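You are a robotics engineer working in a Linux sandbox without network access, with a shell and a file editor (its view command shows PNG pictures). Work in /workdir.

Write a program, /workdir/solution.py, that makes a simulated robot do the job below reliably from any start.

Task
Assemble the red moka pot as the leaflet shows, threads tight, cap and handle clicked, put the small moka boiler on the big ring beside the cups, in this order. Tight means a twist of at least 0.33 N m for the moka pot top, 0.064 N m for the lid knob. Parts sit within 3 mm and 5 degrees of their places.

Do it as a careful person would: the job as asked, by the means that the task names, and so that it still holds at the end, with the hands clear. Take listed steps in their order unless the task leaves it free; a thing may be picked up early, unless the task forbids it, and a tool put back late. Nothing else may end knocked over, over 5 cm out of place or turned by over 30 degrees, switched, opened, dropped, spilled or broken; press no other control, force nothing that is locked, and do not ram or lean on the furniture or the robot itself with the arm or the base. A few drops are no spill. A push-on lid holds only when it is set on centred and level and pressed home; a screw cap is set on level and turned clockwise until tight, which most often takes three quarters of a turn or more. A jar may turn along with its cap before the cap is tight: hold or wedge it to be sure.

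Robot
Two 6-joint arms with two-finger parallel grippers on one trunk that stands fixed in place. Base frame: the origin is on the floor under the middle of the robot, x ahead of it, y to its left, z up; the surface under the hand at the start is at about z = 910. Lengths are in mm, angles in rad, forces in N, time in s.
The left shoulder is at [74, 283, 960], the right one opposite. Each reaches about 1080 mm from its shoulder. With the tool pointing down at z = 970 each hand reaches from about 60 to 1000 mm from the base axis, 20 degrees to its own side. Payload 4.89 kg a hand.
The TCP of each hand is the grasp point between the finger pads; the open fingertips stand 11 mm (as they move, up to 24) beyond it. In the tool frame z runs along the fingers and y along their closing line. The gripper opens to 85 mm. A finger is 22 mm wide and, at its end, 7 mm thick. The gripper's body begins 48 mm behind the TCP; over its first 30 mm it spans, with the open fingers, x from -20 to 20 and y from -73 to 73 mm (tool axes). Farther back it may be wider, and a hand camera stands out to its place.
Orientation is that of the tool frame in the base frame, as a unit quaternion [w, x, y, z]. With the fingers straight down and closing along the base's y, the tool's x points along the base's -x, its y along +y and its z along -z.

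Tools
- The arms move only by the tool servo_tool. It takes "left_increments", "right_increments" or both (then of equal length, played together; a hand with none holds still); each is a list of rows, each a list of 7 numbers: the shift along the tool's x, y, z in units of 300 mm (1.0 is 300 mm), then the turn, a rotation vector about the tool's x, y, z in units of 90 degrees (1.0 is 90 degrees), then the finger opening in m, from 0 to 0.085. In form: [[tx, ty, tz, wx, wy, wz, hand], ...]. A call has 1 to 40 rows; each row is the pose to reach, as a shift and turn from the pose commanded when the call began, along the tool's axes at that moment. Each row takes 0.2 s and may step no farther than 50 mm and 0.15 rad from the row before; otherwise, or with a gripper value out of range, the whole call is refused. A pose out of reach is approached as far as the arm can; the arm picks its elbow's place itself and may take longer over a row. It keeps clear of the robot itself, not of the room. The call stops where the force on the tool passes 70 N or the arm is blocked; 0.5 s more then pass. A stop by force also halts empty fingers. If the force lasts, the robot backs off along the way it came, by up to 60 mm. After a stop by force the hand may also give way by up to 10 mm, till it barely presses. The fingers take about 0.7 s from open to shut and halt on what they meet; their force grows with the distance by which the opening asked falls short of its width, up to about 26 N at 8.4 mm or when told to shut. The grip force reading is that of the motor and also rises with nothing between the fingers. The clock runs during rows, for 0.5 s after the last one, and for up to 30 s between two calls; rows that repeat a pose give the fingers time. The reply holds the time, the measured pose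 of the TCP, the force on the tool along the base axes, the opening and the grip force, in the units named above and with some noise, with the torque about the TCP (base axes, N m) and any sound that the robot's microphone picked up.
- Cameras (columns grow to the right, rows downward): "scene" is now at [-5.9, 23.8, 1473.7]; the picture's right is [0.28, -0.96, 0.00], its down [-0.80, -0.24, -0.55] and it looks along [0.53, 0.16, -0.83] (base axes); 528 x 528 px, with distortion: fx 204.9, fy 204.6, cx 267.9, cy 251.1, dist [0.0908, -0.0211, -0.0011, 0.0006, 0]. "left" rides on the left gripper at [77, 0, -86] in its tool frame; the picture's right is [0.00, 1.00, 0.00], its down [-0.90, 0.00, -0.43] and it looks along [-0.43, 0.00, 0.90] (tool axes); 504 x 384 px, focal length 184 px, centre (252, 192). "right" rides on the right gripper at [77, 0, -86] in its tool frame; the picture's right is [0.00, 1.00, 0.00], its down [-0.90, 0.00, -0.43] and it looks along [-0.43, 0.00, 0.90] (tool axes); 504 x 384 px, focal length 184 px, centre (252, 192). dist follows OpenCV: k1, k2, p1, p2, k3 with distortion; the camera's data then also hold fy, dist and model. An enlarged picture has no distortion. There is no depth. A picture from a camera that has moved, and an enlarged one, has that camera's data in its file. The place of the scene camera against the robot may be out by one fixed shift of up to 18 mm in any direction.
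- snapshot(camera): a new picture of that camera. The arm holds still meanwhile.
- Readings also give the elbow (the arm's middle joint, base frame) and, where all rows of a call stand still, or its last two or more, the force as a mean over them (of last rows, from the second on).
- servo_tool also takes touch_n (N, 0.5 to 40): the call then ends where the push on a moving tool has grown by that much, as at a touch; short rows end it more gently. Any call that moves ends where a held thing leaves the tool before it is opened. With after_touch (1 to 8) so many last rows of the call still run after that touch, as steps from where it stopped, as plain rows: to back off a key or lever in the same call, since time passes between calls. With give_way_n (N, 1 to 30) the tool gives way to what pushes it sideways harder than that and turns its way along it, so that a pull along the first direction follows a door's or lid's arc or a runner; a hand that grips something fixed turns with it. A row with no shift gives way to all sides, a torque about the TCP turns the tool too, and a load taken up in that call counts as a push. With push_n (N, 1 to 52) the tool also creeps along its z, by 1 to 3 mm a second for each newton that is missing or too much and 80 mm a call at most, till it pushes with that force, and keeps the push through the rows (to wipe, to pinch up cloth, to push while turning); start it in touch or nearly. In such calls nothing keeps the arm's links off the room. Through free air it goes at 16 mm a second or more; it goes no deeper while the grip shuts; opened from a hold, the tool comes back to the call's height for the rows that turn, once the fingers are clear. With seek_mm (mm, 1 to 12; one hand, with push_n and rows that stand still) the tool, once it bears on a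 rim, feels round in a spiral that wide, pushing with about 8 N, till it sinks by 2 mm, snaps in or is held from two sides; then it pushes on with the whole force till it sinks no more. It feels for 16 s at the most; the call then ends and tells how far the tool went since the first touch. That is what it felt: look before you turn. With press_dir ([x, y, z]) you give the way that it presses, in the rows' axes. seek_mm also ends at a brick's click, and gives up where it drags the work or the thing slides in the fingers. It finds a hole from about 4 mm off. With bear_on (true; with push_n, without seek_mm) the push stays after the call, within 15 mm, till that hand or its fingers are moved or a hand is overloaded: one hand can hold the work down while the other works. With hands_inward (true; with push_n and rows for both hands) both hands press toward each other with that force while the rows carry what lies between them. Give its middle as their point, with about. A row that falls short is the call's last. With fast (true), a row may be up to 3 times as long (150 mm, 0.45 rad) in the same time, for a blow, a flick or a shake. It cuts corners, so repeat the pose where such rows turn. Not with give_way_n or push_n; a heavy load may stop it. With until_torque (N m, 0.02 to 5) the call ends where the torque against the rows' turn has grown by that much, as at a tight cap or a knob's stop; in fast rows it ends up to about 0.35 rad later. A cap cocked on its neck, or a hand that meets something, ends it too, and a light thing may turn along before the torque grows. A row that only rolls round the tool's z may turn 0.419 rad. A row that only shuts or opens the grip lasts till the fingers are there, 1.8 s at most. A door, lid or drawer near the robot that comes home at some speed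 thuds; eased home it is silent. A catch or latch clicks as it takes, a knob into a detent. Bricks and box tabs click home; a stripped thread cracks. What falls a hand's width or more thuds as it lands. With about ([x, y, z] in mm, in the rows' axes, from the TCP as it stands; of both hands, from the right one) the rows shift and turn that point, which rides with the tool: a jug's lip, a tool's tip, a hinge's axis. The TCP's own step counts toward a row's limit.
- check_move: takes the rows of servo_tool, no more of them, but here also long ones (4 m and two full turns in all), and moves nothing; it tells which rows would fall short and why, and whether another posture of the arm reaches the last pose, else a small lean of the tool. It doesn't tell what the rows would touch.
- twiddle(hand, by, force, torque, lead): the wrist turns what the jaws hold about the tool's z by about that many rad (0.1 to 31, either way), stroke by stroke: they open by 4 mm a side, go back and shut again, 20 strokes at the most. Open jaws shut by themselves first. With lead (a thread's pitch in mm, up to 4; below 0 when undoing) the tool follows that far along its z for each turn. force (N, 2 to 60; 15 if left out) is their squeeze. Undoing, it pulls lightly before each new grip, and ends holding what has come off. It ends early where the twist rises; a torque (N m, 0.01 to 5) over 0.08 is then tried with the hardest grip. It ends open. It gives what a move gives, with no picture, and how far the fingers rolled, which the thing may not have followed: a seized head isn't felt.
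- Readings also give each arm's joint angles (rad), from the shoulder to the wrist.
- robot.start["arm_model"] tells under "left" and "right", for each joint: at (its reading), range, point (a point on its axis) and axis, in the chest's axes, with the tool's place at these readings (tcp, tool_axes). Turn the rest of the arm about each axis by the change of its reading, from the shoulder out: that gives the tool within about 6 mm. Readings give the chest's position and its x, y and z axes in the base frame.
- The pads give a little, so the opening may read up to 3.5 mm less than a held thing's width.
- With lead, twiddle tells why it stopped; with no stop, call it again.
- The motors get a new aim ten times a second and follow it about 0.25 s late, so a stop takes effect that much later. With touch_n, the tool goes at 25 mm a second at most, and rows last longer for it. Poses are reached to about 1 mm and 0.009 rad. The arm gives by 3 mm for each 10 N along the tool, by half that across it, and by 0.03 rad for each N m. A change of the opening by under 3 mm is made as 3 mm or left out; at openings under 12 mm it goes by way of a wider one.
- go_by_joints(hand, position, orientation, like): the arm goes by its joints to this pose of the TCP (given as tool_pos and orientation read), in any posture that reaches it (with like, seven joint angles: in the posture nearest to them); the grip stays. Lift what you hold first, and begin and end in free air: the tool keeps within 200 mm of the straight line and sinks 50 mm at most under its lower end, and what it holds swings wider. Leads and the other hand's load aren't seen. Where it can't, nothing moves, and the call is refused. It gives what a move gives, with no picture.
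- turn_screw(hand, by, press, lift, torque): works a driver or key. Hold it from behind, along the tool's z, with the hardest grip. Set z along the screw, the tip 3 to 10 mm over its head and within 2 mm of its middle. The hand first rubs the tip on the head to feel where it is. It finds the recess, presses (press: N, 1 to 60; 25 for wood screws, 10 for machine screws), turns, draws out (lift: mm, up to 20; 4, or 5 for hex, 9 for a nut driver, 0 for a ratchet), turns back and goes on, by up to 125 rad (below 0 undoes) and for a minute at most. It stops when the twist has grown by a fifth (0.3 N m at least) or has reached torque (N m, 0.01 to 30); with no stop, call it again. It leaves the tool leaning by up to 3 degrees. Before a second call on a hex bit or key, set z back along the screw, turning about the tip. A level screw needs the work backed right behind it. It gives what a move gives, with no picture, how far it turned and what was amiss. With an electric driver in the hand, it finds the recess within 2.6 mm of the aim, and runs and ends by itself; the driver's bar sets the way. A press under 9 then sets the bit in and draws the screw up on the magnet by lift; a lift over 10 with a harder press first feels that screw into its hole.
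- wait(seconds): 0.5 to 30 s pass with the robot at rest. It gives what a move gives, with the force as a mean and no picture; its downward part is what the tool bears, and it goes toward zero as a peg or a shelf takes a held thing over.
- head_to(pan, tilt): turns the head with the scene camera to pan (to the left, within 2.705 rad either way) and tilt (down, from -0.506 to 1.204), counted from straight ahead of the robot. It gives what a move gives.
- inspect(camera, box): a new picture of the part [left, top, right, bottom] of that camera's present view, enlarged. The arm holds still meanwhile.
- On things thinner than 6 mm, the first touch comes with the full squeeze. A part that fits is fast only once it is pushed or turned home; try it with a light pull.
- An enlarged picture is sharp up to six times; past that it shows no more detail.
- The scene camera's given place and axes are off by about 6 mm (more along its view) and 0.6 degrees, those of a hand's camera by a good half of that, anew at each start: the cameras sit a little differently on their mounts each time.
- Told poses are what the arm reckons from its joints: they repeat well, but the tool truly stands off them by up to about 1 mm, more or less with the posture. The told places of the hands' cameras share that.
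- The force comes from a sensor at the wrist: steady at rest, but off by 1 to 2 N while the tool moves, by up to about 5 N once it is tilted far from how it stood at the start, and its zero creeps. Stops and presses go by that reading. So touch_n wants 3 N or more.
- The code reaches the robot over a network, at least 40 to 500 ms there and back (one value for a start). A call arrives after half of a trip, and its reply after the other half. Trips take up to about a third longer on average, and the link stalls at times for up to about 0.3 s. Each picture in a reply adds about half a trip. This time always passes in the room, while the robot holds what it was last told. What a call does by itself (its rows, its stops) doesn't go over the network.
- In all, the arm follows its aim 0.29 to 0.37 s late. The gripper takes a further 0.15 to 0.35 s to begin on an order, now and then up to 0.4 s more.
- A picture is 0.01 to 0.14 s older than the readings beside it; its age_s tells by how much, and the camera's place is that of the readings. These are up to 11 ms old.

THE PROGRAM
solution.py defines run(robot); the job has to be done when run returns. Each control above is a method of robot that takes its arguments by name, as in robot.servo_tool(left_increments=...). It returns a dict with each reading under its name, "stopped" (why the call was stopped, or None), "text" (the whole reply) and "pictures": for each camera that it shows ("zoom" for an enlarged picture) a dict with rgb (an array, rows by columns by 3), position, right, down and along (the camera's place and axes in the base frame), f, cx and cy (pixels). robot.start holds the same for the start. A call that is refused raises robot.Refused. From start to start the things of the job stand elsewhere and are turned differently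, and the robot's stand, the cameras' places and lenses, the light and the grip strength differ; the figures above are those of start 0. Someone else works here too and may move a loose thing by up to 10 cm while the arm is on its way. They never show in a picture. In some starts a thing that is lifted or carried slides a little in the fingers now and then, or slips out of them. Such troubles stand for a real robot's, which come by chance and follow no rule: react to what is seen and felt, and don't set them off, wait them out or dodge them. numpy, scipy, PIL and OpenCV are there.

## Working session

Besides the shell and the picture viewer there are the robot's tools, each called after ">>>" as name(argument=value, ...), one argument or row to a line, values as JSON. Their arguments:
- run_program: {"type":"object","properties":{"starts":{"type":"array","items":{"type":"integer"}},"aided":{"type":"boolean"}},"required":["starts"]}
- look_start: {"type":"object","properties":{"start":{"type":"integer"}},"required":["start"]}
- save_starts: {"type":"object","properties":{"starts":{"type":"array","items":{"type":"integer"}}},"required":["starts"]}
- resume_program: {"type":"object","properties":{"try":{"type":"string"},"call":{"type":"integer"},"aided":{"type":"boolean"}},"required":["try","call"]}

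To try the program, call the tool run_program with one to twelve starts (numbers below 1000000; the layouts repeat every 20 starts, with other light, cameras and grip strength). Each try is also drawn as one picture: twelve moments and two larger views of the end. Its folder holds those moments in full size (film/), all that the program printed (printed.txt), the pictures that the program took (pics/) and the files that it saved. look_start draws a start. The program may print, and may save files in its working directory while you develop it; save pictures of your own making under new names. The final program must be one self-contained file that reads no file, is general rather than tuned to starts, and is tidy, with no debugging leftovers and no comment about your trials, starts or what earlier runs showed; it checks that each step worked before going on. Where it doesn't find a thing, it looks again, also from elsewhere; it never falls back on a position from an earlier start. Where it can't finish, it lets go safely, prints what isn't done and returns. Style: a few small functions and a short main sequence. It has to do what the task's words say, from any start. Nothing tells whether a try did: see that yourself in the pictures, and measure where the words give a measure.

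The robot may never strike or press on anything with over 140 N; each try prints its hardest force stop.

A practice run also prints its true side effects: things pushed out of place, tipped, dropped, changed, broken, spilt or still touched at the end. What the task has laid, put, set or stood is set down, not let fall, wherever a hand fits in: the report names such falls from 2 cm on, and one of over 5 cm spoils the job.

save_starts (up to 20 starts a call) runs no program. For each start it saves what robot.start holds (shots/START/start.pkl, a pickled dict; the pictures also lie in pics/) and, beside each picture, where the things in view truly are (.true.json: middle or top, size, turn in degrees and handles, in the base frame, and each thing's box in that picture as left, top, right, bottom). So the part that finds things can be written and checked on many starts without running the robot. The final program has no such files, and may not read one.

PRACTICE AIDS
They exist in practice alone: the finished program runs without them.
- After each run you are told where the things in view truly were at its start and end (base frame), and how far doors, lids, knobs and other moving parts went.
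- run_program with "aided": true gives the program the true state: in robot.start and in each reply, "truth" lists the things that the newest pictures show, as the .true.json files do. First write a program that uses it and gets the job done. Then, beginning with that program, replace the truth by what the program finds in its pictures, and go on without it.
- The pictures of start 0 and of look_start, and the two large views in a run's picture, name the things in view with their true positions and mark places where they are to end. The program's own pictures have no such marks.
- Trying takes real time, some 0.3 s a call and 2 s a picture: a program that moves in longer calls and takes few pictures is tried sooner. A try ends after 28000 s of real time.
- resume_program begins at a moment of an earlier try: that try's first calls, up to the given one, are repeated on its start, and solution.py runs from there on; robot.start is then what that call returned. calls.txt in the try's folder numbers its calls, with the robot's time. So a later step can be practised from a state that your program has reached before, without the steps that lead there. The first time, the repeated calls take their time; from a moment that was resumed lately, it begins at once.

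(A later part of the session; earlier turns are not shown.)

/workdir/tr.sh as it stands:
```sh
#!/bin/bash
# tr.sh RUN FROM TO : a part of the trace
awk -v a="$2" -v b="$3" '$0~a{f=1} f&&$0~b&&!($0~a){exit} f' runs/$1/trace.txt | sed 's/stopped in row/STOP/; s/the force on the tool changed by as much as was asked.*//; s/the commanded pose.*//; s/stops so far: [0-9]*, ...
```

```bash
cd /workdir && W=230 ./tr.sh 047_start119 "> install funnel" "ZZZ" | grep -v -e genexpr -e inspect | head -120
```

```text
  # > install funnel real 367 cpu 60
  # > measure_seat funnel left real 368 cpu 60
58 127.0 r 21  [519.0, -640.3, 1299.6] F [-0.1, 0.6, 0.6] T [-0.09, 0.0, -0.01] g 85.1 0.0 J6 -0.71 
59 131.2 l 17  [575.3, 109.4, 1046.0] F [-0.2, 0.5, -0.4] T [-0.07, -0.03, -0.01] g 85.1 0.1 J6 0.316 
61 133.3 l 6  [575.7, -45.9, 1046.0] F [0.2, 0.5, 0.0] T [-0.07, 0.02, 0.0] g 85.1 0.0 J6 0.538 
  # fit_anyhow boiler 0.56 at [518.9  30.7 909.7] d [ 2.2 -0.1 -0.2] rot [ 0.9 -2.6  0. ] tilt 0.1 yaw 0 true [519.0, 34.0] foot 910.0 tilt 0 yaw -167.0
  # measure_seat boiler 0.56 at [518.9  30.8 909.7] d [-0.  0.  0.] rot [0. 0. 0.] tilt 0.0 yaw 0 true [519.0, 34.0] foot 910.0 tilt 0 yaw -167.0
  # > take funnel  left  real 377 cpu 61
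63 137.0 l 12  [571.9, 335.6, 1021.9] F [-0.1, -0.1, -0.6] T [0.02, -0.01, 0.0] g 66.3 0.0 J6 -0.096 
65 139.1 l 6  [571.5, 490.5, 1021.7] F [0.5, 0.0, -0.2] T [0.0, 0.07, -0.01] g 66.3 0.2 J6 -0.398 
  # fit_anyhow funnel 0.57 at [516.  412.9 909.8] d [-0.2  0.   0.6] rot [0.2 0.1 0. ] tilt 0.1 yaw 0 true [517.0, 413.0] foot 910.0 tilt 0 yaw 42.0
67 141.2 l 4  [515.9, 413.4, 1028.3] F [0.2, 0.6, -0.5] T [-0.07, 0.04, 0.0] g 66.3 0.1 J6 -0.281 
  # locate funnel 0.55 at [516.  412.9 909.8] d [-0.  0.  0.] rot [-0.  0. -0.] tilt 0.1 yaw 0 true [517.0, 413.0] foot 910.0 tilt 0 yaw 42.0
69 142.7 l 2  [515.6, 413.0, 1019.8] F [0.1, 0.4, -0.2] T [-0.07, 0.03, 0.0] g 66.3 0.0 J6 -0.281 
70 144.8 l 7 touch_n=4 [515.8, 413.2, 986.2] F [0.2, 0.0, 0.3] T [0.01, 0.03, 0.01] g 66.3 0.0 J6 -0.281 
71 146.5 l 5 touch_n=4 [516.2, 412.4, 978.6] F [0.2, 0.1, -0.2] T [-0.02, 0.02, 0.0] g 66.3 0.1 J6 -0.279 
72 148.1 l 1  [516.2, 412.3, 978.6] F [0.1, 0.3, -0.2] T [-0.04, 0.01, 0.01] g 44.6 0.0 J6 -0.279 
73 149.4 l 1  [516.2, 412.4, 978.6] F [0.2, 0.3, -0.3] T [-0.04, 0.03, 0.01] g 66.3 0.1 J6 -0.279 
##  Trouble: the fingers do not close on the thing as they should
74 151.0 l 4  [515.8, 412.1, 1023.6] F [0.4, 0.1, -0.4] T [-0.02, 0.06, 0.0] g 66.3 0.1 J6 -0.279 
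  # > install funnel real 391 cpu 61
  # > measure_seat funnel left real 392 cpu 62
75 154.1 l 10  [574.4, 107.5, 1044.8] F [0.0, 0.1, -0.4] T [-0.01, 0.01, 0.01] g 66.3 0.1 J6 0.318 
77 156.2 l 6  [574.7, -46.6, 1045.0] F [0.6, 0.1, -0.3] T [0.0, 0.09, 0.0] g 66.3 0.0 J6 0.539 
  # fit_anyhow boiler 0.58 at [519.   30.9 909.9] d [0.1 0.2 0.2] rot [ 0. -0.  0.] tilt 0.1 yaw 0 true [519.0, 34.0] foot 910.0 tilt 0 yaw -167.0
  # measure_seat boiler 0.58 at [519.   30.9 909.9] d [-0.  0.  0.] rot [0. 0. 0.] tilt 0.0 yaw 0 true [519.0, 34.0] foot 910.0 tilt 0 yaw -167.0
  # > take funnel  left  real 397 cpu 62
79 160.2 l 14  [610.8, 398.3, 1022.4] F [0.2, 0.1, -0.2] T [-0.01, 0.02, 0.0] g 66.3 0.0 J6 0.581 
81 162.3 l 6  [501.1, 507.2, 1022.0] F [0.3, 0.0, -0.5] T [0.01, 0.05, -0.01] g 66.3 0.1 J6 0.288 
  # fit_anyhow funnel 0.03 at [510.2 407.2 911.5] d [-5.8 -5.6  1.7] rot [-7.4 15.7 -0.2] tilt 17.3 yaw -1 true [568.0, 454.0] foot 910.0 tilt 180 yaw -143.0
  # fit_anyhow funnel 0.03 at [515.9 408.8 910.3] d [-0.1 -4.1  0.5] rot [-2.  11.3 -0.1] tilt 11.4 yaw -0 true [568.0, 454.0] foot 910.0 tilt 180 yaw -143.0
##  Trouble: the funnel is not where it was seen
83 165.1 l 5  [500.9, 507.2, 1067.0] F [0.2, 0.2, -0.6] T [-0.03, 0.03, 0.0] g 66.3 0.1 J6 0.288 
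  # > install funnel real 405 cpu 63
  # > look_for funnel real 405 cpu 63
84 167.2 l 7  [594.8, 462.7, 1149.7] F [0.0, 0.3, -0.4] T [-0.06, 0.0, 0.0] g 66.3 0.1 J6 -0.33 
86 169.0 l 4  [496.5, 461.9, 1150.4] F [-0.1, 0.1, -0.5] T [-0.01, -0.01, 0.0] g 66.3 0.0 J6 -0.403 
88 170.7 l 4  [496.1, 363.6, 1150.2] F [0.1, 0.7, -0.6] T [-0.09, 0.01, 0.01] g 66.3 0.1 J6 -0.176 
90 172.4 l 4  [595.9, 362.8, 1150.1] F [0.4, 0.4, -0.7] T [-0.06, 0.06, -0.01] g 66.3 0.0 J6 -0.141 
  # > see_on_counter funnel   real 414 cpu 63
  # candidates funnel [(array([567., 454., 961.]), 180), (array([586., 489., 919.]), 68), (array([583., 511., 927.]), 68), (array([583., 443., 926.]), 68), (array([411., 406., 943.]), 89)] true [568.0, 454.0] foot 910.0 tilt 180 y
92 181.9 l 5  [622.8, 376.0, 1021.6] F [0.4, 0.5, -0.7] T [-0.08, 0.05, 0.01] g 66.3 0.0 J6 -0.157 
94 184.0 l 6  [623.2, 531.5, 1021.5] F [0.4, 0.2, -0.5] T [-0.03, 0.04, 0.01] g 66.3 0.1 J6 -0.428 
  # see_on_counter funnel 0.46 at [566.7 453.6 961.5] d [-0.1 -0.   0.5] rot [0.1 0.  0. ] tilt 179.9 yaw 0 true [568.0, 454.0] foot 910.0 tilt 180 yaw -143.0
  # > measure_seat funnel left real 435 cpu 72
96 189.8 l 14  [574.8, 108.1, 1046.1] F [0.5, 0.7, -0.1] T [-0.1, 0.07, 0.01] g 66.3 0.0 J6 0.314 
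98 191.9 l 6  [573.9, -46.5, 1046.4] F [0.3, 0.9, -0.5] T [-0.13, 0.04, 0.0] g 66.3 0.1 J6 0.538 
  # fit_anyhow boiler 0.57 at [518.9  30.9 909.7] d [-0.1 -0.  -0.2] rot [0. 0. 0.] tilt 0.0 yaw 0 true [519.0, 34.0] foot 910.0 tilt 0 yaw -167.0
  # measure_seat boiler 0.57 at [518.9  30.9 909.7] d [-0.  0.  0.] rot [0. 0. 0.] tilt 0.0 yaw 0 true [519.0, 34.0] foot 910.0 tilt 0 yaw -167.0
  # > take funnel  left  real 444 cpu 73
100 196.9 l 19  [554.0, 307.9, 1025.2] F [-0.8, 0.5, -1.0] T [-0.02, -0.16, -0.04] g 66.3 0.1 J6 -2.318 
102 199.2 l 7  [420.1, 450.1, 1024.5] F [-0.1, 0.6, -0.9] T [-0.03, -0.08, -0.03] g 66.3 0.0 J6 -2.761 
  # fit_anyhow funnel 0.42 at [566.9 454.1 961.1] d [ 0.2  0.4 -0.4] rot [-0.1  0.3 -0. ] tilt 179.7 yaw 13 true [568.0, 454.0] foot 910.0 tilt 180 yaw -143.0
  # fit_anyhow funnel 0.42 at [566.9 454.1 961.1] d [ 0.2  0.4 -0.4] rot [-0.1  0.3 -0. ] tilt 179.7 yaw 13 true [568.0, 454.0] foot 910.0 tilt 180 yaw -143.0
104 206.0 l 24  [537.9, 438.4, 971.1] F [-0.7, 0.2, -0.4] T [-0.01, -0.11, -0.02] g 66.3 0.1 J6 0.199 
  # locate funnel 0.35 at [567.  454.1 961. ] d [ 0.1  0.  -0.1] rot [-0.1  0.2 -0. ] tilt 179.5 yaw 13 true [568.0, 454.0] foot 910.0 tilt 180 yaw -143.0
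106 207.4 l 2  [541.4, 440.8, 971.9] F [-0.8, 0.6, -0.7] T [-0.07, -0.13, -0.05] g 66.3 0.0 J6 0.195 
107 209.6 l 7 touch_n=4 [555.5, 448.0, 942.1] F [-0.7, 0.8, -0.8] T [-0.09, -0.13, -0.06] g 66.3 0.0 J6 0.187 
108 211.3 l 5 touch_n=4 [559.2, 450.5, 935.1] F [-0.7, 0.5, -0.6] T [-0.07, -0.12, -0.03] g 66.3 0.1 J6 0.185 
109 213.5 l 1  [559.2, 450.4, 935.3] F [-0.3, 0.4, -0.7] T [-0.05, -0.07, -0.03] g 48.5 19.4 J6 0.185 
110 215.0 l 1  [559.3, 450.5, 935.3] F [-0.4, 0.4, -0.8] T [-0.05, -0.08, -0.03] g 66.7 0.0 J6 0.185 
##  Trouble: the fingers do not close on the thing as they should
111 216.8 l 5  [539.4, 439.9, 974.7] F [-0.6, 0.9, -1.1] T [-0.1, -0.14, -0.08] g 66.7 0.2 J6 0.195 
  # > install funnel real 467 cpu 74
  # > measure_seat funnel left real 467 cpu 74
112 218.1 l 2  [539.9, 439.4, 1011.1] F [-0.7, 0.4, -0.7] T [-0.03, -0.13, -0.03] g 66.7 0.0 J6 0.197 
113 221.1 l 11  [575.0, 108.2, 1045.8] F [0.3, 0.7, -0.6] T [-0.11, 0.06, 0.0] g 66.7 0.1 J6 0.319 
115 223.2 l 6  [574.7, -46.9, 1045.8] F [0.3, 1.0, -0.8] T [-0.15, 0.04, 0.01] g 66.7 0.0 J6 0.543 
  # fit_anyhow boiler 0.58 at [519.   31.  909.7] d [ 0.1  0.1 -0. ] rot [ 0. -0.  0.] tilt 0.1 yaw 0 true [519.0, 34.0] foot 910.0 tilt 0 yaw -167.0
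  # measure_seat boiler 0.58 at [519.   31.  909.7] d [-0.  0.  0.] rot [0. 0. 0.] tilt 0.0 yaw 0 true [519.0, 34.0] foot 910.0 tilt 0 yaw -167.0
  # > take funnel  left  real 475 cpu 74
117 227.2 l 14  [625.5, 403.1, 1037.2] F [-0.8, 0.6, -0.9] T [-0.05, -0.16, -0.05] g 66.7 0.1 J6 0.607 
119 229.3 l 6  [519.2, 515.0, 1038.1] F [-0.4, 0.8, -1.1] T [-0.04, -0.11, -0.04] g 66.7 0.1 J6 0.3 
  # fit_anyhow funnel 0.35 at [566.4 454.3 961.1] d [-0.6  0.2  0.2] rot [ 0.3 -0.2 -0. ] tilt 179.9 yaw 13 true [567.0, 455.0] foot 910.0 tilt 180 yaw -143.0
  # fit_anyhow funnel 0.34 at [566.4 454.3 961.1] d [-0.6  0.2  0.2] rot [ 0.3 -0.2 -0. ] tilt 179.9 yaw 13 true [567.0, 455.0] foot 910.0 tilt 180 yaw -143.0
121 233.3 l 11  [584.3, 483.0, 971.6] F [1.1, 0.6, 0.8] T [-0.02, 0.14, -0.07] g 66.7 0.1 J6 0.464 
  # locate funnel 0.36 at [566.7 454.2 961. ] d [ 0.3 -0.2 -0.2] rot [ 0.1  0.2 -0. ] tilt 179.6 yaw 13 true [567.0, 455.0] foot 910.0 tilt 180 yaw -143.0
123 234.8 l 2  [582.5, 478.7, 971.4] F [1.8, 0.5, 1.1] T [0.04, 0.23, -0.12] g 66.7 0.1 J6 0.469 
124 236.9 l 7 touch_n=4 [573.3, 464.9, 942.3] F [1.4, 0.3, 1.1] T [0.03, 0.18, -0.1] g 66.7 0.0 J6 0.482 
125 238.8 l 5 touch_n=4 [571.4, 461.2, 935.5] F [1.3, 0.4, 1.1] T [0.02, 0.17, -0.09] g 66.7 0.1 J6 0.485 
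126 240.8 l 1  [571.4, 461.2, 935.4] F [1.1, 0.5, 1.2] T [0.03, 0.15, -0.08] g 48.8 20.0 J6 0.485 
127 242.1 l 1  [571.4, 461.2, 935.4] F [1.3, 0.4, 1.1] T [0.04, 0.17, -0.1] g 66.0 0.0 J6 0.485 
##  Trouble: the fingers do not close on the thing as they should
128 243.9 l 5  [582.6, 480.5, 974.0] F [1.4, 0.4, 0.6] T [0.0, 0.19, -0.1] g 66.0 0.0 J6 0.468 
  # > install funnel real 495 cpu 76
  # > measure_seat funnel left real 495 cpu 76
129 245.3 l 2  [583.0, 480.2, 1011.3] F [1.5, 0.3, 0.6] T [0.02, 0.2, -0.11] g 66.0 0.1 J6 0.468 
130 248.5 l 12  [574.9, 108.5, 1045.3] F [0.2, 0.4, -0.4] T [-0.05, 0.03, 0.01] g 66.0 0.0 J6 0.321 
132 250.6 l 6  [575.2, -46.5, 1045.6] F [0.3, 0.6, -0.6] T [-0.07, 0.05, 0.0] g 66.0 0.2 J6 0.543 
  # fit_anyhow boiler 0.57 at [519.   30.9 909.8] d [ 0.  -0.   0.1] rot [-0.  0. -0.] tilt 0.0 yaw 0 true [519.0, 34.0] foot 910.0 tilt 0 yaw -167.0 (old)
  # measure_seat boiler 0.57 at [519.   31.  909.8] d [-0.  0.  0.] rot [0. 0. 0.] tilt 0.0 yaw 0 true [519.0, 34.0] foot 910.0 tilt 0 yaw -167.0 (old)
  # > take funnel  left  real 502 cpu 76
134 254.7 l 15  [709.8, 419.4, 1023.4] F [1.9, 0.7, 0.6] T [-0.05, 0.22, -0.04] g 66.0 0.0 J6 0.209 
136 257.1 l 7  [617.9, 592.1, 1024.3] F [2.1, 0.3, 0.6] T [0.01, 0.23, -0.07] g 66.0 0.1 J6 -0.028 
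  # fit_anyhow funnel 0.44 at [566.7 454.  961.3] d [-0.  -0.2  0.3] rot [ 0.2 -0.5 -0. ] tilt 179.7 yaw 13 true [567.0, 455.0] foot 910.0 tilt 180 yaw -143.0 (old)
  # fit_anyhow funnel 0.44 at [566.7 454.  961.3] d [-0.  -0.2  0.3] rot [ 0.2 -0.5 -0. ] tilt 179.8 yaw 13 true [567.0, 455.0] foot 910.0 tilt 180 yaw -143.0 (old)
138 261.0 l 11  [542.5, 430.9, 971.0] F [-0.8, 1.0, -1.0] T [-0.08, -0.16, -0.06] g 66.0 0.0 J6 0.529 
  # locate funnel 0.40 at [566.7 454.1 961.3] d [ 0.   0.1 -0. ] rot [-0.1  0.2  0. ] tilt 179.9 yaw 13 true [567.0, 455.0] foot 910.0 tilt 180 yaw -143.0 (old)
140 262.4 l 2  [545.6, 434.2, 971.8] F [-0.8, 0.6, -0.9] T [-0.05, -0.15, -0.04] g 66.0 0.0 J6 0.52 
141 264.5 l 7 touch_n=4 [557.2, 445.7, 942.6] F [-0.5, 0.7, -0.9] T [-0.06, -0.12, -0.03] g 66.0 0.0 J6 0.499 
142 266.3 l 5 touch_n=4 [560.6, 447.8, 935.3] F [-1.0, 0.6, -1.0] T [-0.04, -0.19, -0.05] g 66.0 0.1 J6 0.496 
143 268.4 l 1  [560.7, 447.8, 935.3] F [-0.6, 0.7, -1.0] T [-0.04, -0.14, -0.04] g 48.8 19.6 J6 0.496 
144 269.8 l 1  [560.7, 447.8, 935.3] F [-1.0, 0.7, -1.3] T [-0.04, -0.2, -0.05] g 66.0 0.0 J6 0.496 
##  Trouble: the fingers do not close on the thing as they should
145 271.6 l 5  [544.6, 432.7, 974.3] F [-0.8, 1.0, -1.3] T [-0.07, -0.17, -0.08] g 66.0 0.0 J6 0.524 
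  # > install funnel real 523 cpu 77
  # > measure_seat funnel left real 523 cpu 77
146 272.9 l 2  [543.8, 432.9, 1010.5] F [-0.1, 0.7, -1.4] T [-0.02, -0.11, -0.02] g 66.0 0.1 J6 0.524 
147 275.9 l 11  [575.2, 108.1, 1045.0] F [0.5, 0.6, -0.1] T [-0.09, 0.08, 0.0] g 66.0 0.1 J6 0.319 
149 278.0 l 6  [574.7, -46.8, 1045.3] F [0.4, 0.7, -0.7] T [-0.09, 0.06, 0.01] g 66.0 0.1 J6 0.543 
  # fit_anyhow boiler 0.58 at [518.9  30.8 910.2] d [-0.2 -0.2  0.5] rot [-0. -0.  0.] tilt 0.1 yaw 0 true [519.0, 34.0] foot 910.0 tilt 0 yaw -167.0
  # measure_seat boiler 0.58 at [518.8  30.8 910.2] d [-0.   0.1  0. ] rot [0. 0. 0.] tilt 0.0 yaw 0 true [519.0, 34.0] foot 910.0 tilt 0 yaw -167.0
  # > take funnel  left  real 531 cpu 77
151 281.9 l 14  [608.8, 388.9, 1038.4] F [-1.1, 0.4, -0.9] T [-0.03, -0.19, -0.04] g 66.0 0.1 J6 0.337 
153 284.1 l 6  [536.0, 525.4, 1038.8] F [-0.8, 0.8, -0.9] T [-0.07, -0.15, -0.05] g 66.0 0.0 J6 -0.009 
  # fit_anyhow funnel 0.36 at [566.9 454.1 960.9] d [ 0.2  0.  -0.4] rot [-0.1  0.2  0. ] tilt 179.7 yaw 13 true [568.0, 454.0] foot 910.0 tilt 180 yaw -143.0
  # fit_anyhow funnel 0.36 at [566.9 454.1 960.9] d [ 0.2 -0.  -0.4] rot [-0.1  0.2  0. ] tilt 179.7 yaw 13 true [568.0, 454.0] foot 910.0 tilt 180 yaw -143.0
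155 290.6 l 24  [543.0, 431.0, 971.0] F [-0.7, 1.0, -0.8] T [-0.11, -0.11, -0.06] g 66.0 0.0 J6 -2.609 
  # locate funnel 0.38 at [567.  454.4 960.6] d [ 0.   0.3 -0.2] rot [-0.3 -0.1  0. ] tilt 179.6 yaw 13 true [568.0, 454.0] foot 910.0 tilt 180 yaw -143.0
157 292.0 l 2  [546.3, 434.4, 972.3] F [-0.9, 0.7, -1.1] T [-0.04, -0.18, -0.06] g 66.0 0.0 J6 -2.616 
```

View /workdir/runs/047_start119/film.png

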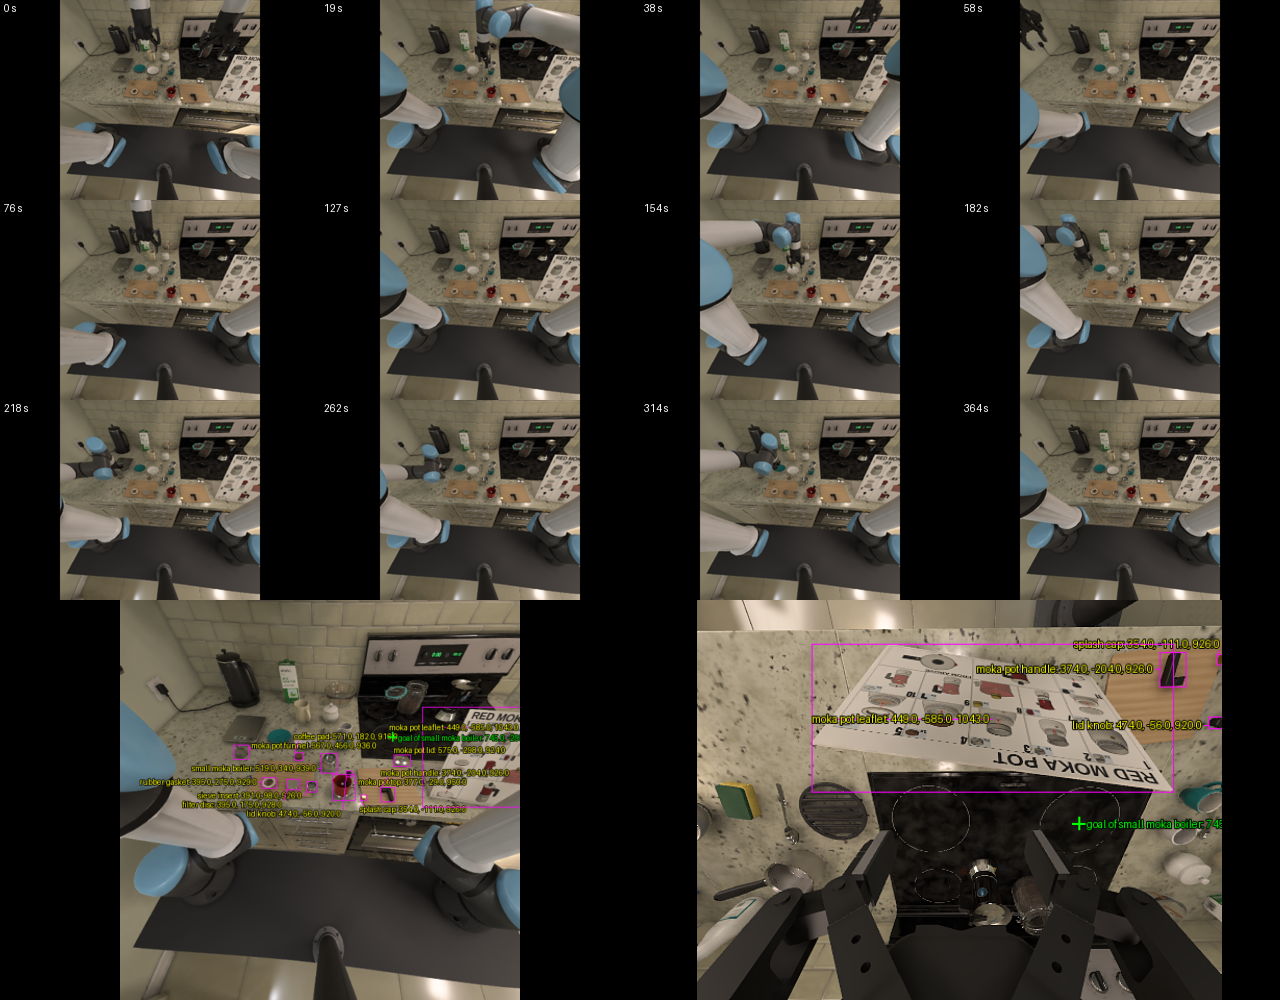

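```bash
cd /workdir && W=230 ./tr.sh 047_start125 "> carry" "ZZZ" | grep -v -e genexpr -e inspect | head -130
```

```text
  # > carry real 1273 cpu 90
563 881.1 l 20  [421.2, 560.4, 1299.7] F [-0.5, -0.1, 0.1] T [0.03, -0.06, 0.01] g 34.4 0.0 J6 -0.721 
564 885.0 r 15  [749.8, -332.0, 1021.0] F [0.4, -0.8, 0.2] T [0.11, 0.04, -0.01] g 25.6 0.1 J6 -0.072 
566 887.1 r 6  [749.0, -156.9, 1020.4] F [0.6, -0.6, 0.2] T [0.08, 0.07, 0.0] g 25.6 0.1 J6 0.178 
  # measure_ring ring 0.58 at [ 696.1 -245.7  912.5] d [-0.4  0.1  1. ] rot [0. 0. 0.] tilt 0.0 yaw 0 
  # > take pot  right  real 1282 cpu 91
568 890.1 r 10  [472.1, -85.0, 1096.1] F [0.4, -0.4, 0.2] T [0.05, 0.06, 0.0] g 79.6 0.0 J6 0.443 
570 892.4 r 7  [475.3, 91.9, 1097.1] F [0.0, -0.4, 0.3] T [0.04, -0.01, -0.01] g 79.6 0.1 J6 0.698 
  # fit_anyhow pot 0.33 at [421.   12.  909.2] d [-1.2  7.   0.1] rot [2.8 1.3 0. ] tilt 3.2 yaw 179 true [422.0, 8.0] foot 910.0 tilt 0 yaw -172.0
  # fit_anyhow pot 0.43 at [421.5   5.5 909.4] d [ 0.6 -6.5  0.2] rot [-2.4 -0.2 -1.3] tilt 1.1 yaw 177 true [422.0, 8.0] foot 910.0 tilt 0 yaw -172.0
  # fit_anyhow pot 0.33 at [421.   12.  909.3] d [-1.2  7.   0.1] rot [2.8 1.3 0. ] tilt 3.1 yaw 179 true [422.0, 8.0] foot 910.0 tilt 0 yaw -172.0
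  # fit_anyhow pot 0.43 at [421.5   5.5 909.4] d [ 0.5 -6.5  0.1] rot [-2.4 -0.1 -1.3] tilt 1.1 yaw 177 true [422.0, 8.0] foot 910.0 tilt 0 yaw -172.0
572 910.7 r 2  [475.3, 91.4, 1108.2] F [0.4, -0.6, 0.3] T [0.07, 0.07, -0.02] g 79.6 0.1 J6 0.698 
573 912.6 r 6  [424.1, 3.9, 1076.4] F [0.4, -0.6, 1.0] T [0.08, 0.04, 0.0] g 79.6 0.1 J6 0.665 
  # locate pot 0.43 at [421.7   5.5 909.4] d [ 0.1 -0.   0. ] rot [ 0.  -0.1 -0. ] tilt 1.0 yaw 177 true [422.0, 8.0] foot 910.0 tilt 0 yaw -172.0
  # locate pot 0.43 at [421.7   5.3 909.4] d [ 0.  -0.2  0. ] rot [-0.1 -0.  -0.1] tilt 1.0 yaw 177 true [422.0, 8.0] foot 910.0 tilt 0 yaw -172.0
575 920.7 r 2  [424.0, 4.0, 1067.6] F [-0.1, -0.7, 1.0] T [0.07, 0.0, 0.01] g 79.2 0.0 J6 0.674 
576 922.8 r 7 touch_n=4 [424.2, 3.7, 1034.5] F [0.2, -0.3, 1.1] T [0.03, 0.02, 0.02] g 79.6 0.1 J6 0.672 
577 924.5 r 5 touch_n=4 [423.5, 4.2, 1026.6] F [0.3, -0.5, 0.5] T [0.06, 0.04, 0.01] g 79.2 0.0 J6 0.674 
578 926.1 r 1  [423.5, 4.5, 1027.0] F [0.3, 0.9, 1.9] T [0.04, 0.03, 0.0] g 67.2 37.7 J6 0.674 
579 927.4 r 3  [423.3, 4.1, 1031.9] F [0.4, -0.4, -3.7] T [0.03, 0.04, -0.01] g 67.2 38.3 J6 0.674 
  # check_hold pot 0.43 at [424.4   4.6 914.6] d [-2.9 -0.3 -0.3] rot [-0.2 -0.9 -1. ] tilt 0.6 yaw 178 true [422.0, 7.0] foot 915.0 tilt 1 yaw -172.0
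  # check_hold pot 0.42 at [424.5   4.5 914.6] d [-3.  -0.3 -0.3] rot [-0.2 -0.9 -1. ] tilt 0.6 yaw 178 true [422.0, 7.0] foot 915.0 tilt 1 yaw -172.0
  # > set_down right  real 1333 cpu 115
581 929.3 r 2 touch_n=5 [423.4, 4.1, 1041.8] F [-0.1, -0.4, -3.6] T [0.04, -0.04, -0.01] g 67.2 37.6 J6 0.674 
582 931.4 r 7 touch_n=5 [448.4, -18.3, 1041.5] F [-0.1, -0.9, -3.6] T [0.1, -0.03, 0.01] g 67.2 37.9 J6 0.606 
583 933.5 r 7 touch_n=5 [472.4, -41.0, 1042.8] F [-0.1, -0.2, -3.4] T [0.01, -0.02, 0.0] g 67.2 38.0 J6 0.548 
584 935.7 r 7 touch_n=5 [498.2, -63.7, 1043.2] F [0.2, -0.3, -3.4] T [0.03, 0.01, 0.0] g 67.2 37.2 J6 0.492 
585 938.4 r 7 touch_n=5 [522.3, -85.7, 1045.0] F [0.2, 0.1, -1.6] T [0.03, -0.02, 0.01] g 67.2 37.5 J6 0.429 STOP 7 (right hand): 
586 939.4 r 23 touch_n=4 [522.2, -85.7, 1045.0] F [0.1, 0.0, -1.9] T [0.04, -0.01, 0.01] g 67.2 38.1 J6 0.429 STOP 2 (right hand): 
  # release pot foot [523.5 -86.1 927.7] tilt 0.2
587 940.7 r 1  [522.2, -85.7, 1045.0] F [0.2, -0.3, 0.5] T [0.02, 0.03, 0.01] g 76.9 0.0 J6 0.429 
588 942.6 r 6  [523.1, -86.1, 1114.2] F [0.2, -0.7, 0.4] T [0.07, 0.01, -0.01] g 76.9 0.1 J6 0.429 
##  Trouble: the load has touched something on the way
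589 944.3 r 5  [523.9, -86.7, 1158.8] F [0.3, -0.8, 0.3] T [0.1, 0.03, -0.02] g 76.9 0.2 J6 0.428 
  # > carry real 1358 cpu 115
590 947.0 r 9  [749.9, -158.0, 1021.8] F [0.4, -0.5, 0.8] T [0.05, 0.05, 0.0] g 76.9 0.0 J6 0.18 
592 949.3 r 7  [749.8, -333.8, 1021.6] F [0.2, -0.4, 0.7] T [0.03, 0.02, 0.0] g 76.9 0.0 J6 -0.072 
  # measure_ring ring 0.56 at [ 696.  -245.6  912.3] d [-0.1  0.1 -0.1] rot [0. 0. 0.] tilt 0.0 yaw 0 
  # > take pot  right  real 1363 cpu 115
594 952.2 r 9  [573.6, -175.6, 1115.3] F [0.2, -0.8, 0.8] T [0.11, 0.02, 0.0] g 80.0 0.0 J6 0.23 
596 954.5 r 7  [578.9, -0.2, 1115.7] F [0.3, -0.9, 0.8] T [0.11, 0.05, 0.01] g 80.0 0.2 J6 0.501 
  # fit_anyhow pot 0.21 at [525.9 -83.4 919. ] d [ 2.4  2.7 -8.7] rot [-0.5 -3.  -0. ] tilt 3.1 yaw 179 true [521.0, -83.0] foot 911.0 tilt 3 yaw -171.0
  # fit_anyhow pot 0.34 at [523.9 -86.  911.7] d [-2.  -2.5 -7.3] rot [0.1 0.2 0.4] tilt 2.9 yaw 179 true [521.0, -83.0] foot 911.0 tilt 3 yaw -171.0
  # fit_anyhow pot 0.20 at [529.5 -91.3 921.6] d [ 6.  -5.1 -6.1] rot [-0.8 -4.7  0. ] tilt 4.9 yaw 179 true [521.0, -83.0] foot 911.0 tilt 3 yaw -171.0
  # fit_anyhow pot 0.33 at [524.  -86.  911.8] d [-5.5  5.3 -9.8] rot [0.4 2.  0.4] tilt 2.9 yaw 179 true [521.0, -83.0] foot 911.0 tilt 3 yaw -171.0
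598 979.5 r 26  [515.1, -85.4, 1077.7] F [0.1, -0.2, 0.6] T [0.02, 0.03, 0.01] g 80.0 0.1 J6 -2.723 
  # locate pot 0.30 at [523.8 -85.9 911.9] d [-0.1  0.1  0.3] rot [0. 0. 0.] tilt 2.9 yaw 179 true [521.0, -83.0] foot 911.0 tilt 3 yaw -171.0
  # locate pot 0.30 at [523.8 -86.1 911.9] d [-0.  -0.2  0. ] rot [ 0.   0.  -0.2] tilt 2.8 yaw 179 true [521.0, -83.0] foot 911.0 tilt 3 yaw -171.0
600 987.0 r 2  [516.3, -85.3, 1070.4] F [0.0, -0.3, 0.7] T [0.03, 0.0, 0.01] g 80.0 0.1 J6 -2.723 
601 989.1 r 7 touch_n=4 [517.2, -85.7, 1036.8] F [-0.1, -0.6, 0.7] T [0.08, -0.01, 0.01] g 80.0 0.0 J6 -2.724 
602 990.8 r 5 touch_n=4 [518.2, -85.6, 1028.7] F [-0.2, -0.1, 0.6] T [0.01, -0.02, 0.01] g 80.0 0.1 J6 -2.724 
603 992.1 r 1  [518.2, -85.6, 1029.0] F [-0.4, -0.3, 1.5] T [0.01, -0.04, 0.01] g 66.4 37.3 J6 -2.716 
604 993.4 r 3  [518.4, -85.8, 1035.8] F [-0.4, -0.4, -3.8] T [0.05, -0.06, 0.0] g 66.4 37.5 J6 -2.716 
  # check_hold pot 0.28 at [525.1 -86.2 919.9] d [ 1.2  0.1 -1.1] rot [-0.2  0.8  0. ] tilt 3.7 yaw 179 true [521.0, -84.0] foot 918.0 tilt 3 yaw -171.0
  # check_hold pot 0.25 at [516.2 -87.5 924. ] d [-7.4  1.5 -5.6] rot [-1.  -3.6 -0.1] tilt 1.4 yaw 179 true [521.0, -84.0] foot 918.0 tilt 3 yaw -171.0
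  # > set_down right  real 1451 cpu 141
606 995.5 r 3 touch_n=5 [518.5, -85.7, 1046.1] F [0.0, -0.2, -4.1] T [0.01, -0.01, 0.0] g 66.4 38.2 J6 -2.716 
607 997.6 r 7 touch_n=5 [543.3, -108.2, 1046.9] F [-0.1, -0.3, -3.8] T [0.03, -0.01, 0.0] g 66.4 38.0 J6 -2.745 
608 1000.0 r 8 touch_n=5 [569.1, -131.2, 1038.3] F [-0.3, -0.5, -3.4] T [0.07, -0.04, 0.02] g 66.4 38.1 J6 -2.763 
609 1002.1 r 7 touch_n=5 [594.2, -154.7, 1037.7] F [-0.2, -0.3, -3.8] T [0.03, -0.04, 0.0] g 66.4 37.8 J6 -2.78 
610 1004.3 r 7 touch_n=5 [619.5, -177.1, 1038.6] F [-0.2, -0.2, -3.5] T [0.02, -0.05, 0.0] g 66.4 37.7 J6 -2.793 
611 1006.5 r 7 touch_n=5 [645.6, -200.6, 1039.3] F [-0.4, -0.3, -3.7] T [0.02, -0.06, 0.0] g 66.4 38.0 J6 -2.803 
612 1008.6 r 7 touch_n=5 [671.1, -222.8, 1038.5] F [-0.2, -0.4, -3.5] T [0.02, -0.04, 0.0] g 66.4 37.8 J6 -2.805 
613 1010.7 r 7 touch_n=5 [696.4, -246.2, 1038.1] F [-0.1, -0.2, -3.7] T [-0.01, -0.04, 0.0] g 66.4 38.2 J6 -2.819 
  # check_hold pot 0.27 at [ 697.8 -246.2  922.1] d [ 1.6 -0.6 -1.2] rot [-0.1  1.  -0. ] tilt 1.0 yaw 165 true [695.0, -243.0] foot 920.0 tilt 0 yaw 175.0
  # check_hold pot 0.29 at [ 690.7 -244.1  929. ] d [-5.7 -0.8 -8.1] rot [ 0.  -3.3 -0.1] tilt 3.3 yaw 165 true [695.0, -243.0] foot 920.0 tilt 0 yaw 175.0
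615 1012.5 r 2  [696.5, -246.3, 1036.7] F [0.2, 0.0, -3.6] T [-0.01, 0.01, 0.02] g 66.4 37.4 J6 -2.81 
616 1014.3 r 23 touch_n=4 [696.3, -246.1, 1029.5] F [0.1, -0.4, -1.9] T [0.04, 0.02, 0.02] g 66.4 37.8 J6 -2.81 STOP 6 (right hand): 
  # release pot foot [ 696.2 -246.3  912.3] tilt 0.2
617 1015.5 r 1  [696.4, -246.1, 1029.6] F [-0.1, -0.4, 0.9] T [0.04, 0.0, 0.01] g 77.7 0.2 J6 -2.81 
618 1017.5 r 6  [695.9, -245.8, 1098.4] F [0.0, -0.8, 0.6] T [0.11, 0.0, -0.01] g 77.7 0.2 J6 -2.81 
619 1022.7 r 22  [752.0, -168.2, 1108.5] F [0.0, -0.9, 0.6] T [0.11, -0.02, 0.0] g 77.7 0.0 J6 0.168 
621 1025.0 r 6  [752.1, -323.4, 1109.0] F [0.2, -0.4, 0.4] T [0.04, 0.05, -0.02] g 77.7 0.1 J6 -0.054 
  # fit_anyhow pot 0.23 at [ 696.5 -246.1  908.8] d [ 0.3  0.2 -3.5] rot [ 0.4  0.2 -0. ] tilt 0.3 yaw 165 true [695.0, -243.0] foot 912.0 tilt 0 yaw 175.0
  # fit_anyhow pot 0.23 at [ 696.1 -246.2  908.7] d [-0.5 -0.1 -0.1] rot [-0.1  0.2  0.5] tilt 0.4 yaw 175 true [695.0, -243.0] foot 912.0 tilt 0 yaw 175.0
  # fit_anyhow pot 0.27 at [ 727.9 -255.2  917.9] d [31.7 -8.9  5.6] rot [ -3.2 -11.8   0. ] tilt 12.3 yaw 165 true [695.0, -243.0] foot 912.0 tilt 0 yaw 175.0
  # fit_anyhow pot 0.31 at [ 727.3 -255.2  917.8] d [-0.5  0.  -0.2] rot [-0.   0.2  0.2] tilt 12.1 yaw 19 true [695.0, -243.0] foot 912.0 tilt 0 yaw 175.0
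##  Trouble: the pot is not in the middle of the ring
623 1044.8 r 4  [752.1, -323.3, 1153.7] F [-0.1, -0.5, 0.2] T [0.05, -0.02, 0.0] g 77.7 0.1 J6 -0.054 
  # > carry real 1533 cpu 160
624 1046.8 r 6  [812.2, -332.0, 1018.6] F [0.0, -0.7, 0.9] T [0.08, 0.0, 0.01] g 77.7 0.1 J6 -0.061 
626 1048.1 r 2  [811.5, -332.1, 1059.0] F [0.2, -0.3, 0.4] T [0.03, 0.01, -0.01] g 77.7 0.0 J6 -0.063 
627 1050.8 r 10  [744.5, -137.5, 1066.8] F [0.3, -0.3, 0.7] T [0.02, 0.03, 0.02] g 77.7 0.0 J6 0.209 
  # measure_ring ring 0.42 at [ 696.2 -245.7  912.5] d [ 0.2 -0.1  0.2] rot [0. 0. 0.] tilt 0.0 yaw 0 
  # > take pot  right  real 1539 cpu 160
629 1052.7 r 4  [713.2, -144.7, 1100.2] F [-0.3, 0.6, 0.2] T [-0.09, -0.02, -0.03] g 77.7 0.1 J6 -0.079 
631 1055.1 r 7  [765.6, -311.2, 1120.2] F [-0.4, 0.6, 0.1] T [-0.11, -0.04, -0.02] g 77.7 0.1 J6 -0.335 
  # fit_anyhow pot 0.29 at [ 727.7 -254.7  918.2] d [0.3 0.5 0.4] rot [ 0.1 -0.1  0. ] tilt 12.2 yaw 19 true [695.0, -243.0] foot 912.0 tilt 0 yaw 175.0
  # fit_anyhow pot 0.26 at [ 727.9 -254.6  918.2] d [0.3 0.  0. ] rot [ 0.1 -0.1 -0.4] tilt 12.2 yaw -168 true [695.0, -243.0] foot 912.0 tilt 0 yaw 175.0
  # fit_anyhow pot 0.29 at [ 727.7 -254.7  918.2] d [0.3 0.5 0.4] rot [ 0.  -0.1  0. ] tilt 12.2 yaw 19 true [695.0, -243.0] foot 912.0 tilt 0 yaw 175.0
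  # fit_anyhow pot 0.26 at [ 728.  -254.7  918.2] d [0.3 0.  0. ] rot [ 0.1 -0.1 -0.4] tilt 12.3 yaw -168 true [695.0, -243.0] foot 912.0 tilt 0 yaw 175.0
##  Trouble: the pot is not where it was seen
633 1074.0 r 5  [756.7, -308.1, 1164.8] F [-0.3, 0.4, 0.0] T [-0.06, -0.03, -0.01] g 77.7 0.0 J6 -0.332 
  # > carry real 1567 cpu 177
  # > look_for pot real 1567 cpu 177
634 1076.0 r 5  [790.7, -201.1, 1149.7] F [0.6, -0.7, 0.6] T [0.08, 0.05, 0.0] g 77.7 0.1 J6 0.112 
636 1077.7 r 4  [692.0, -201.2, 1150.3] F [-0.1, -0.5, 0.6] T [0.07, -0.02, 0.0] g 77.7 0.1 J6 0.129 
638 1079.5 r 4  [692.5, -300.3, 1149.8] F [0.0, 0.1, 0.3] T [-0.02, 0.01, -0.02] g 77.7 0.1 J6 -0.026 
640 1081.2 r 4  [791.3, -299.9, 1149.6] F [0.2, -0.4, 0.4] T [0.03, 0.02, -0.02] g 77.7 0.0 J6 -0.023 
  # > see_on_counter pot   real 1573 cpu 177
  # candidates pot [] true [695.0, -243.0] foot 912.0 tilt 0 yaw 175.0 took 4
642 1088.2 r 12  [443.8, -370.8, 1280.1] F [0.1, -0.3, 0.3] T [0.05, 0.02, -0.01] g 77.7 0.0 J6 -0.229 
644 1090.4 r 6  [583.8, -390.8, 1279.4] F [0.3, -0.3, 0.4] T [0.01, 0.03, -0.01] g 77.7 0.1 J6 -0.206 
646 1092.7 r 7  [493.4, -240.4, 1240.1] F [0.3, -0.5, 0.4] T [0.06, 0.04, 0.0] g 77.7 0.0 J6 0.101 
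648 1096.1 r 12  [544.4, -70.6, 1230.6] F [0.1, -0.6, 0.9] T [0.07, 0.0, 0.0] g 77.7 0.1 J6 -1.1 
650 1098.5 r 7  [563.7, 79.3, 1100.4] F [0.1, -0.7, 0.6] T [0.08, 0.0, -0.01] g 77.7 0.0 J6 -1.604 
652 1102.8 r 17  [503.9, 79.1, 1151.0] F [-0.6, 1.1, 0.1] T [-0.14, -0.05, -0.05] g 77.7 0.0 J6 0.7 
654 1105.2 r 7  [589.3, 45.5, 1150.2] F [0.7, -1.7, 0.6] T [0.19, 0.02, -0.12] g 77.7 0.0 J6 0.442 
656 1108.6 r 12  [543.6, -21.1, 1230.1] F [0.5, -0.2, 0.3] T [0.0, 0.06, 0.01] g 77.7 0.1 J6 1.97 
658 1112.0 r 12  [703.2, -71.1, 1229.9] F [0.1, -0.2, 0.4] T [0.02, 0.01, 0.01] g 77.7 0.1 J6 0.309 
660 1113.7 r 4  [762.6, -45.0, 1250.0] F [-0.4, 0.5, 0.0] T [-0.07, -0.06, -0.01] g 77.7 0.0 J6 0.335 
662 1116.3 r 7  [803.0, -220.9, 1249.6] F [-0.5, 0.7, 0.1] T [-0.12, -0.05, -0.02] g 77.7 0.0 J6 0.089 
664 1118.0 r 4  [723.4, -270.6, 1250.5] F [0.2, -0.3, 0.2] T [0.02, 0.01, 0.0] g 77.7 0.1 J6 0.021 
666 1121.8 r 14  [519.2, -640.1, 1299.8] F [0.7, 0.0, 0.0] T [-0.01, 0.12, -0.01] g 77.7 0.1 J6 -0.716 
667 1123.1 l 3  [391.2, 546.1, 1260.0] F [-0.3, -0.1, 0.8] T [0.03, -0.04, 0.02] g 34.4 0.0 J6 -0.749 
669 1125.1 l 5  [490.8, 485.8, 1230.2] F [-0.4, 0.0, 0.3] T [-0.01, -0.04, 0.0] g 34.4 0.1 J6 -0.463 
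671 1127.3 l 6  [639.9, 495.5, 1259.3] F [-0.9, -0.1, 0.8] T [0.03, -0.12, 0.0] g 34.4 0.0 J6 -0.36 
673 1130.7 l 12  [570.8, 426.1, 1239.7] F [-0.5, -0.1, 0.9] T [0.03, -0.05, 0.01] g 34.4 0.1 J6 1.22 
675 1132.8 l 6  [410.0, 465.0, 1260.4] F [-0.9, 0.0, 0.6] T [0.04, -0.12, 0.01] g 34.4 0.0 J6 0.979 
677 1136.2 l 12  [610.2, 306.0, 1149.8] F [-0.7, -0.5, -0.1] T [0.05, -0.08, 0.0] g 34.4 0.1 J6 -0.024 
679 1138.5 l 7  [470.1, 305.9, 1149.9] F [-1.2, 0.1, 1.1] T [0.03, -0.09, 0.02] g 34.4 0.1 J6 -0.056 
681 1142.9 l 17  [531.1, 256.0, 1099.6] F [-0.5, 0.0, 1.1] T [0.02, -0.07, 0.02] g 34.4 0.0 J6 -2.135 
683 1145.0 l 6  [510.0, 155.7, 1229.8] F [-0.4, 0.0, 0.5] T [0.01, -0.04, 0.01] g 34.4 0.1 J6 -1.227 
685 1148.4 l 12  [630.9, 136.6, 1229.5] F [-1.1, 0.0, 0.3] T [0.02, -0.16, 0.01] g 34.4 0.0 J6 0.248 
687 1150.7 l 7  [439.8, 136.2, 1230.5] F [-1.0, -0.5, 0.4] T [0.09, -0.15, 0.0] g 34.4 0.1 J6 0.354 
689 1153.6 l 9  [469.8, -124.1, 1230.0] F [-0.7, 0.0, 0.8] T [0.02, -0.09, 0.01] g 34.4 0.1 J6 0.726 
  # > see_on_counter pot   real 1624 cpu 182
  # candidates pot [(array([ 696., -247.,  912.]), 0), (array([ 842., -452.,  912.]), 13)] true [695.0, -243.0] foot 912.0 tilt 0 yaw 175.0 took 13
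691 1171.6 l 21  [419.9, 560.5, 1299.7] F [-0.5, -0.5, 0.6] T [0.11, -0.07, 0.0] g 34.4 0.0 J6 -0.728 
```

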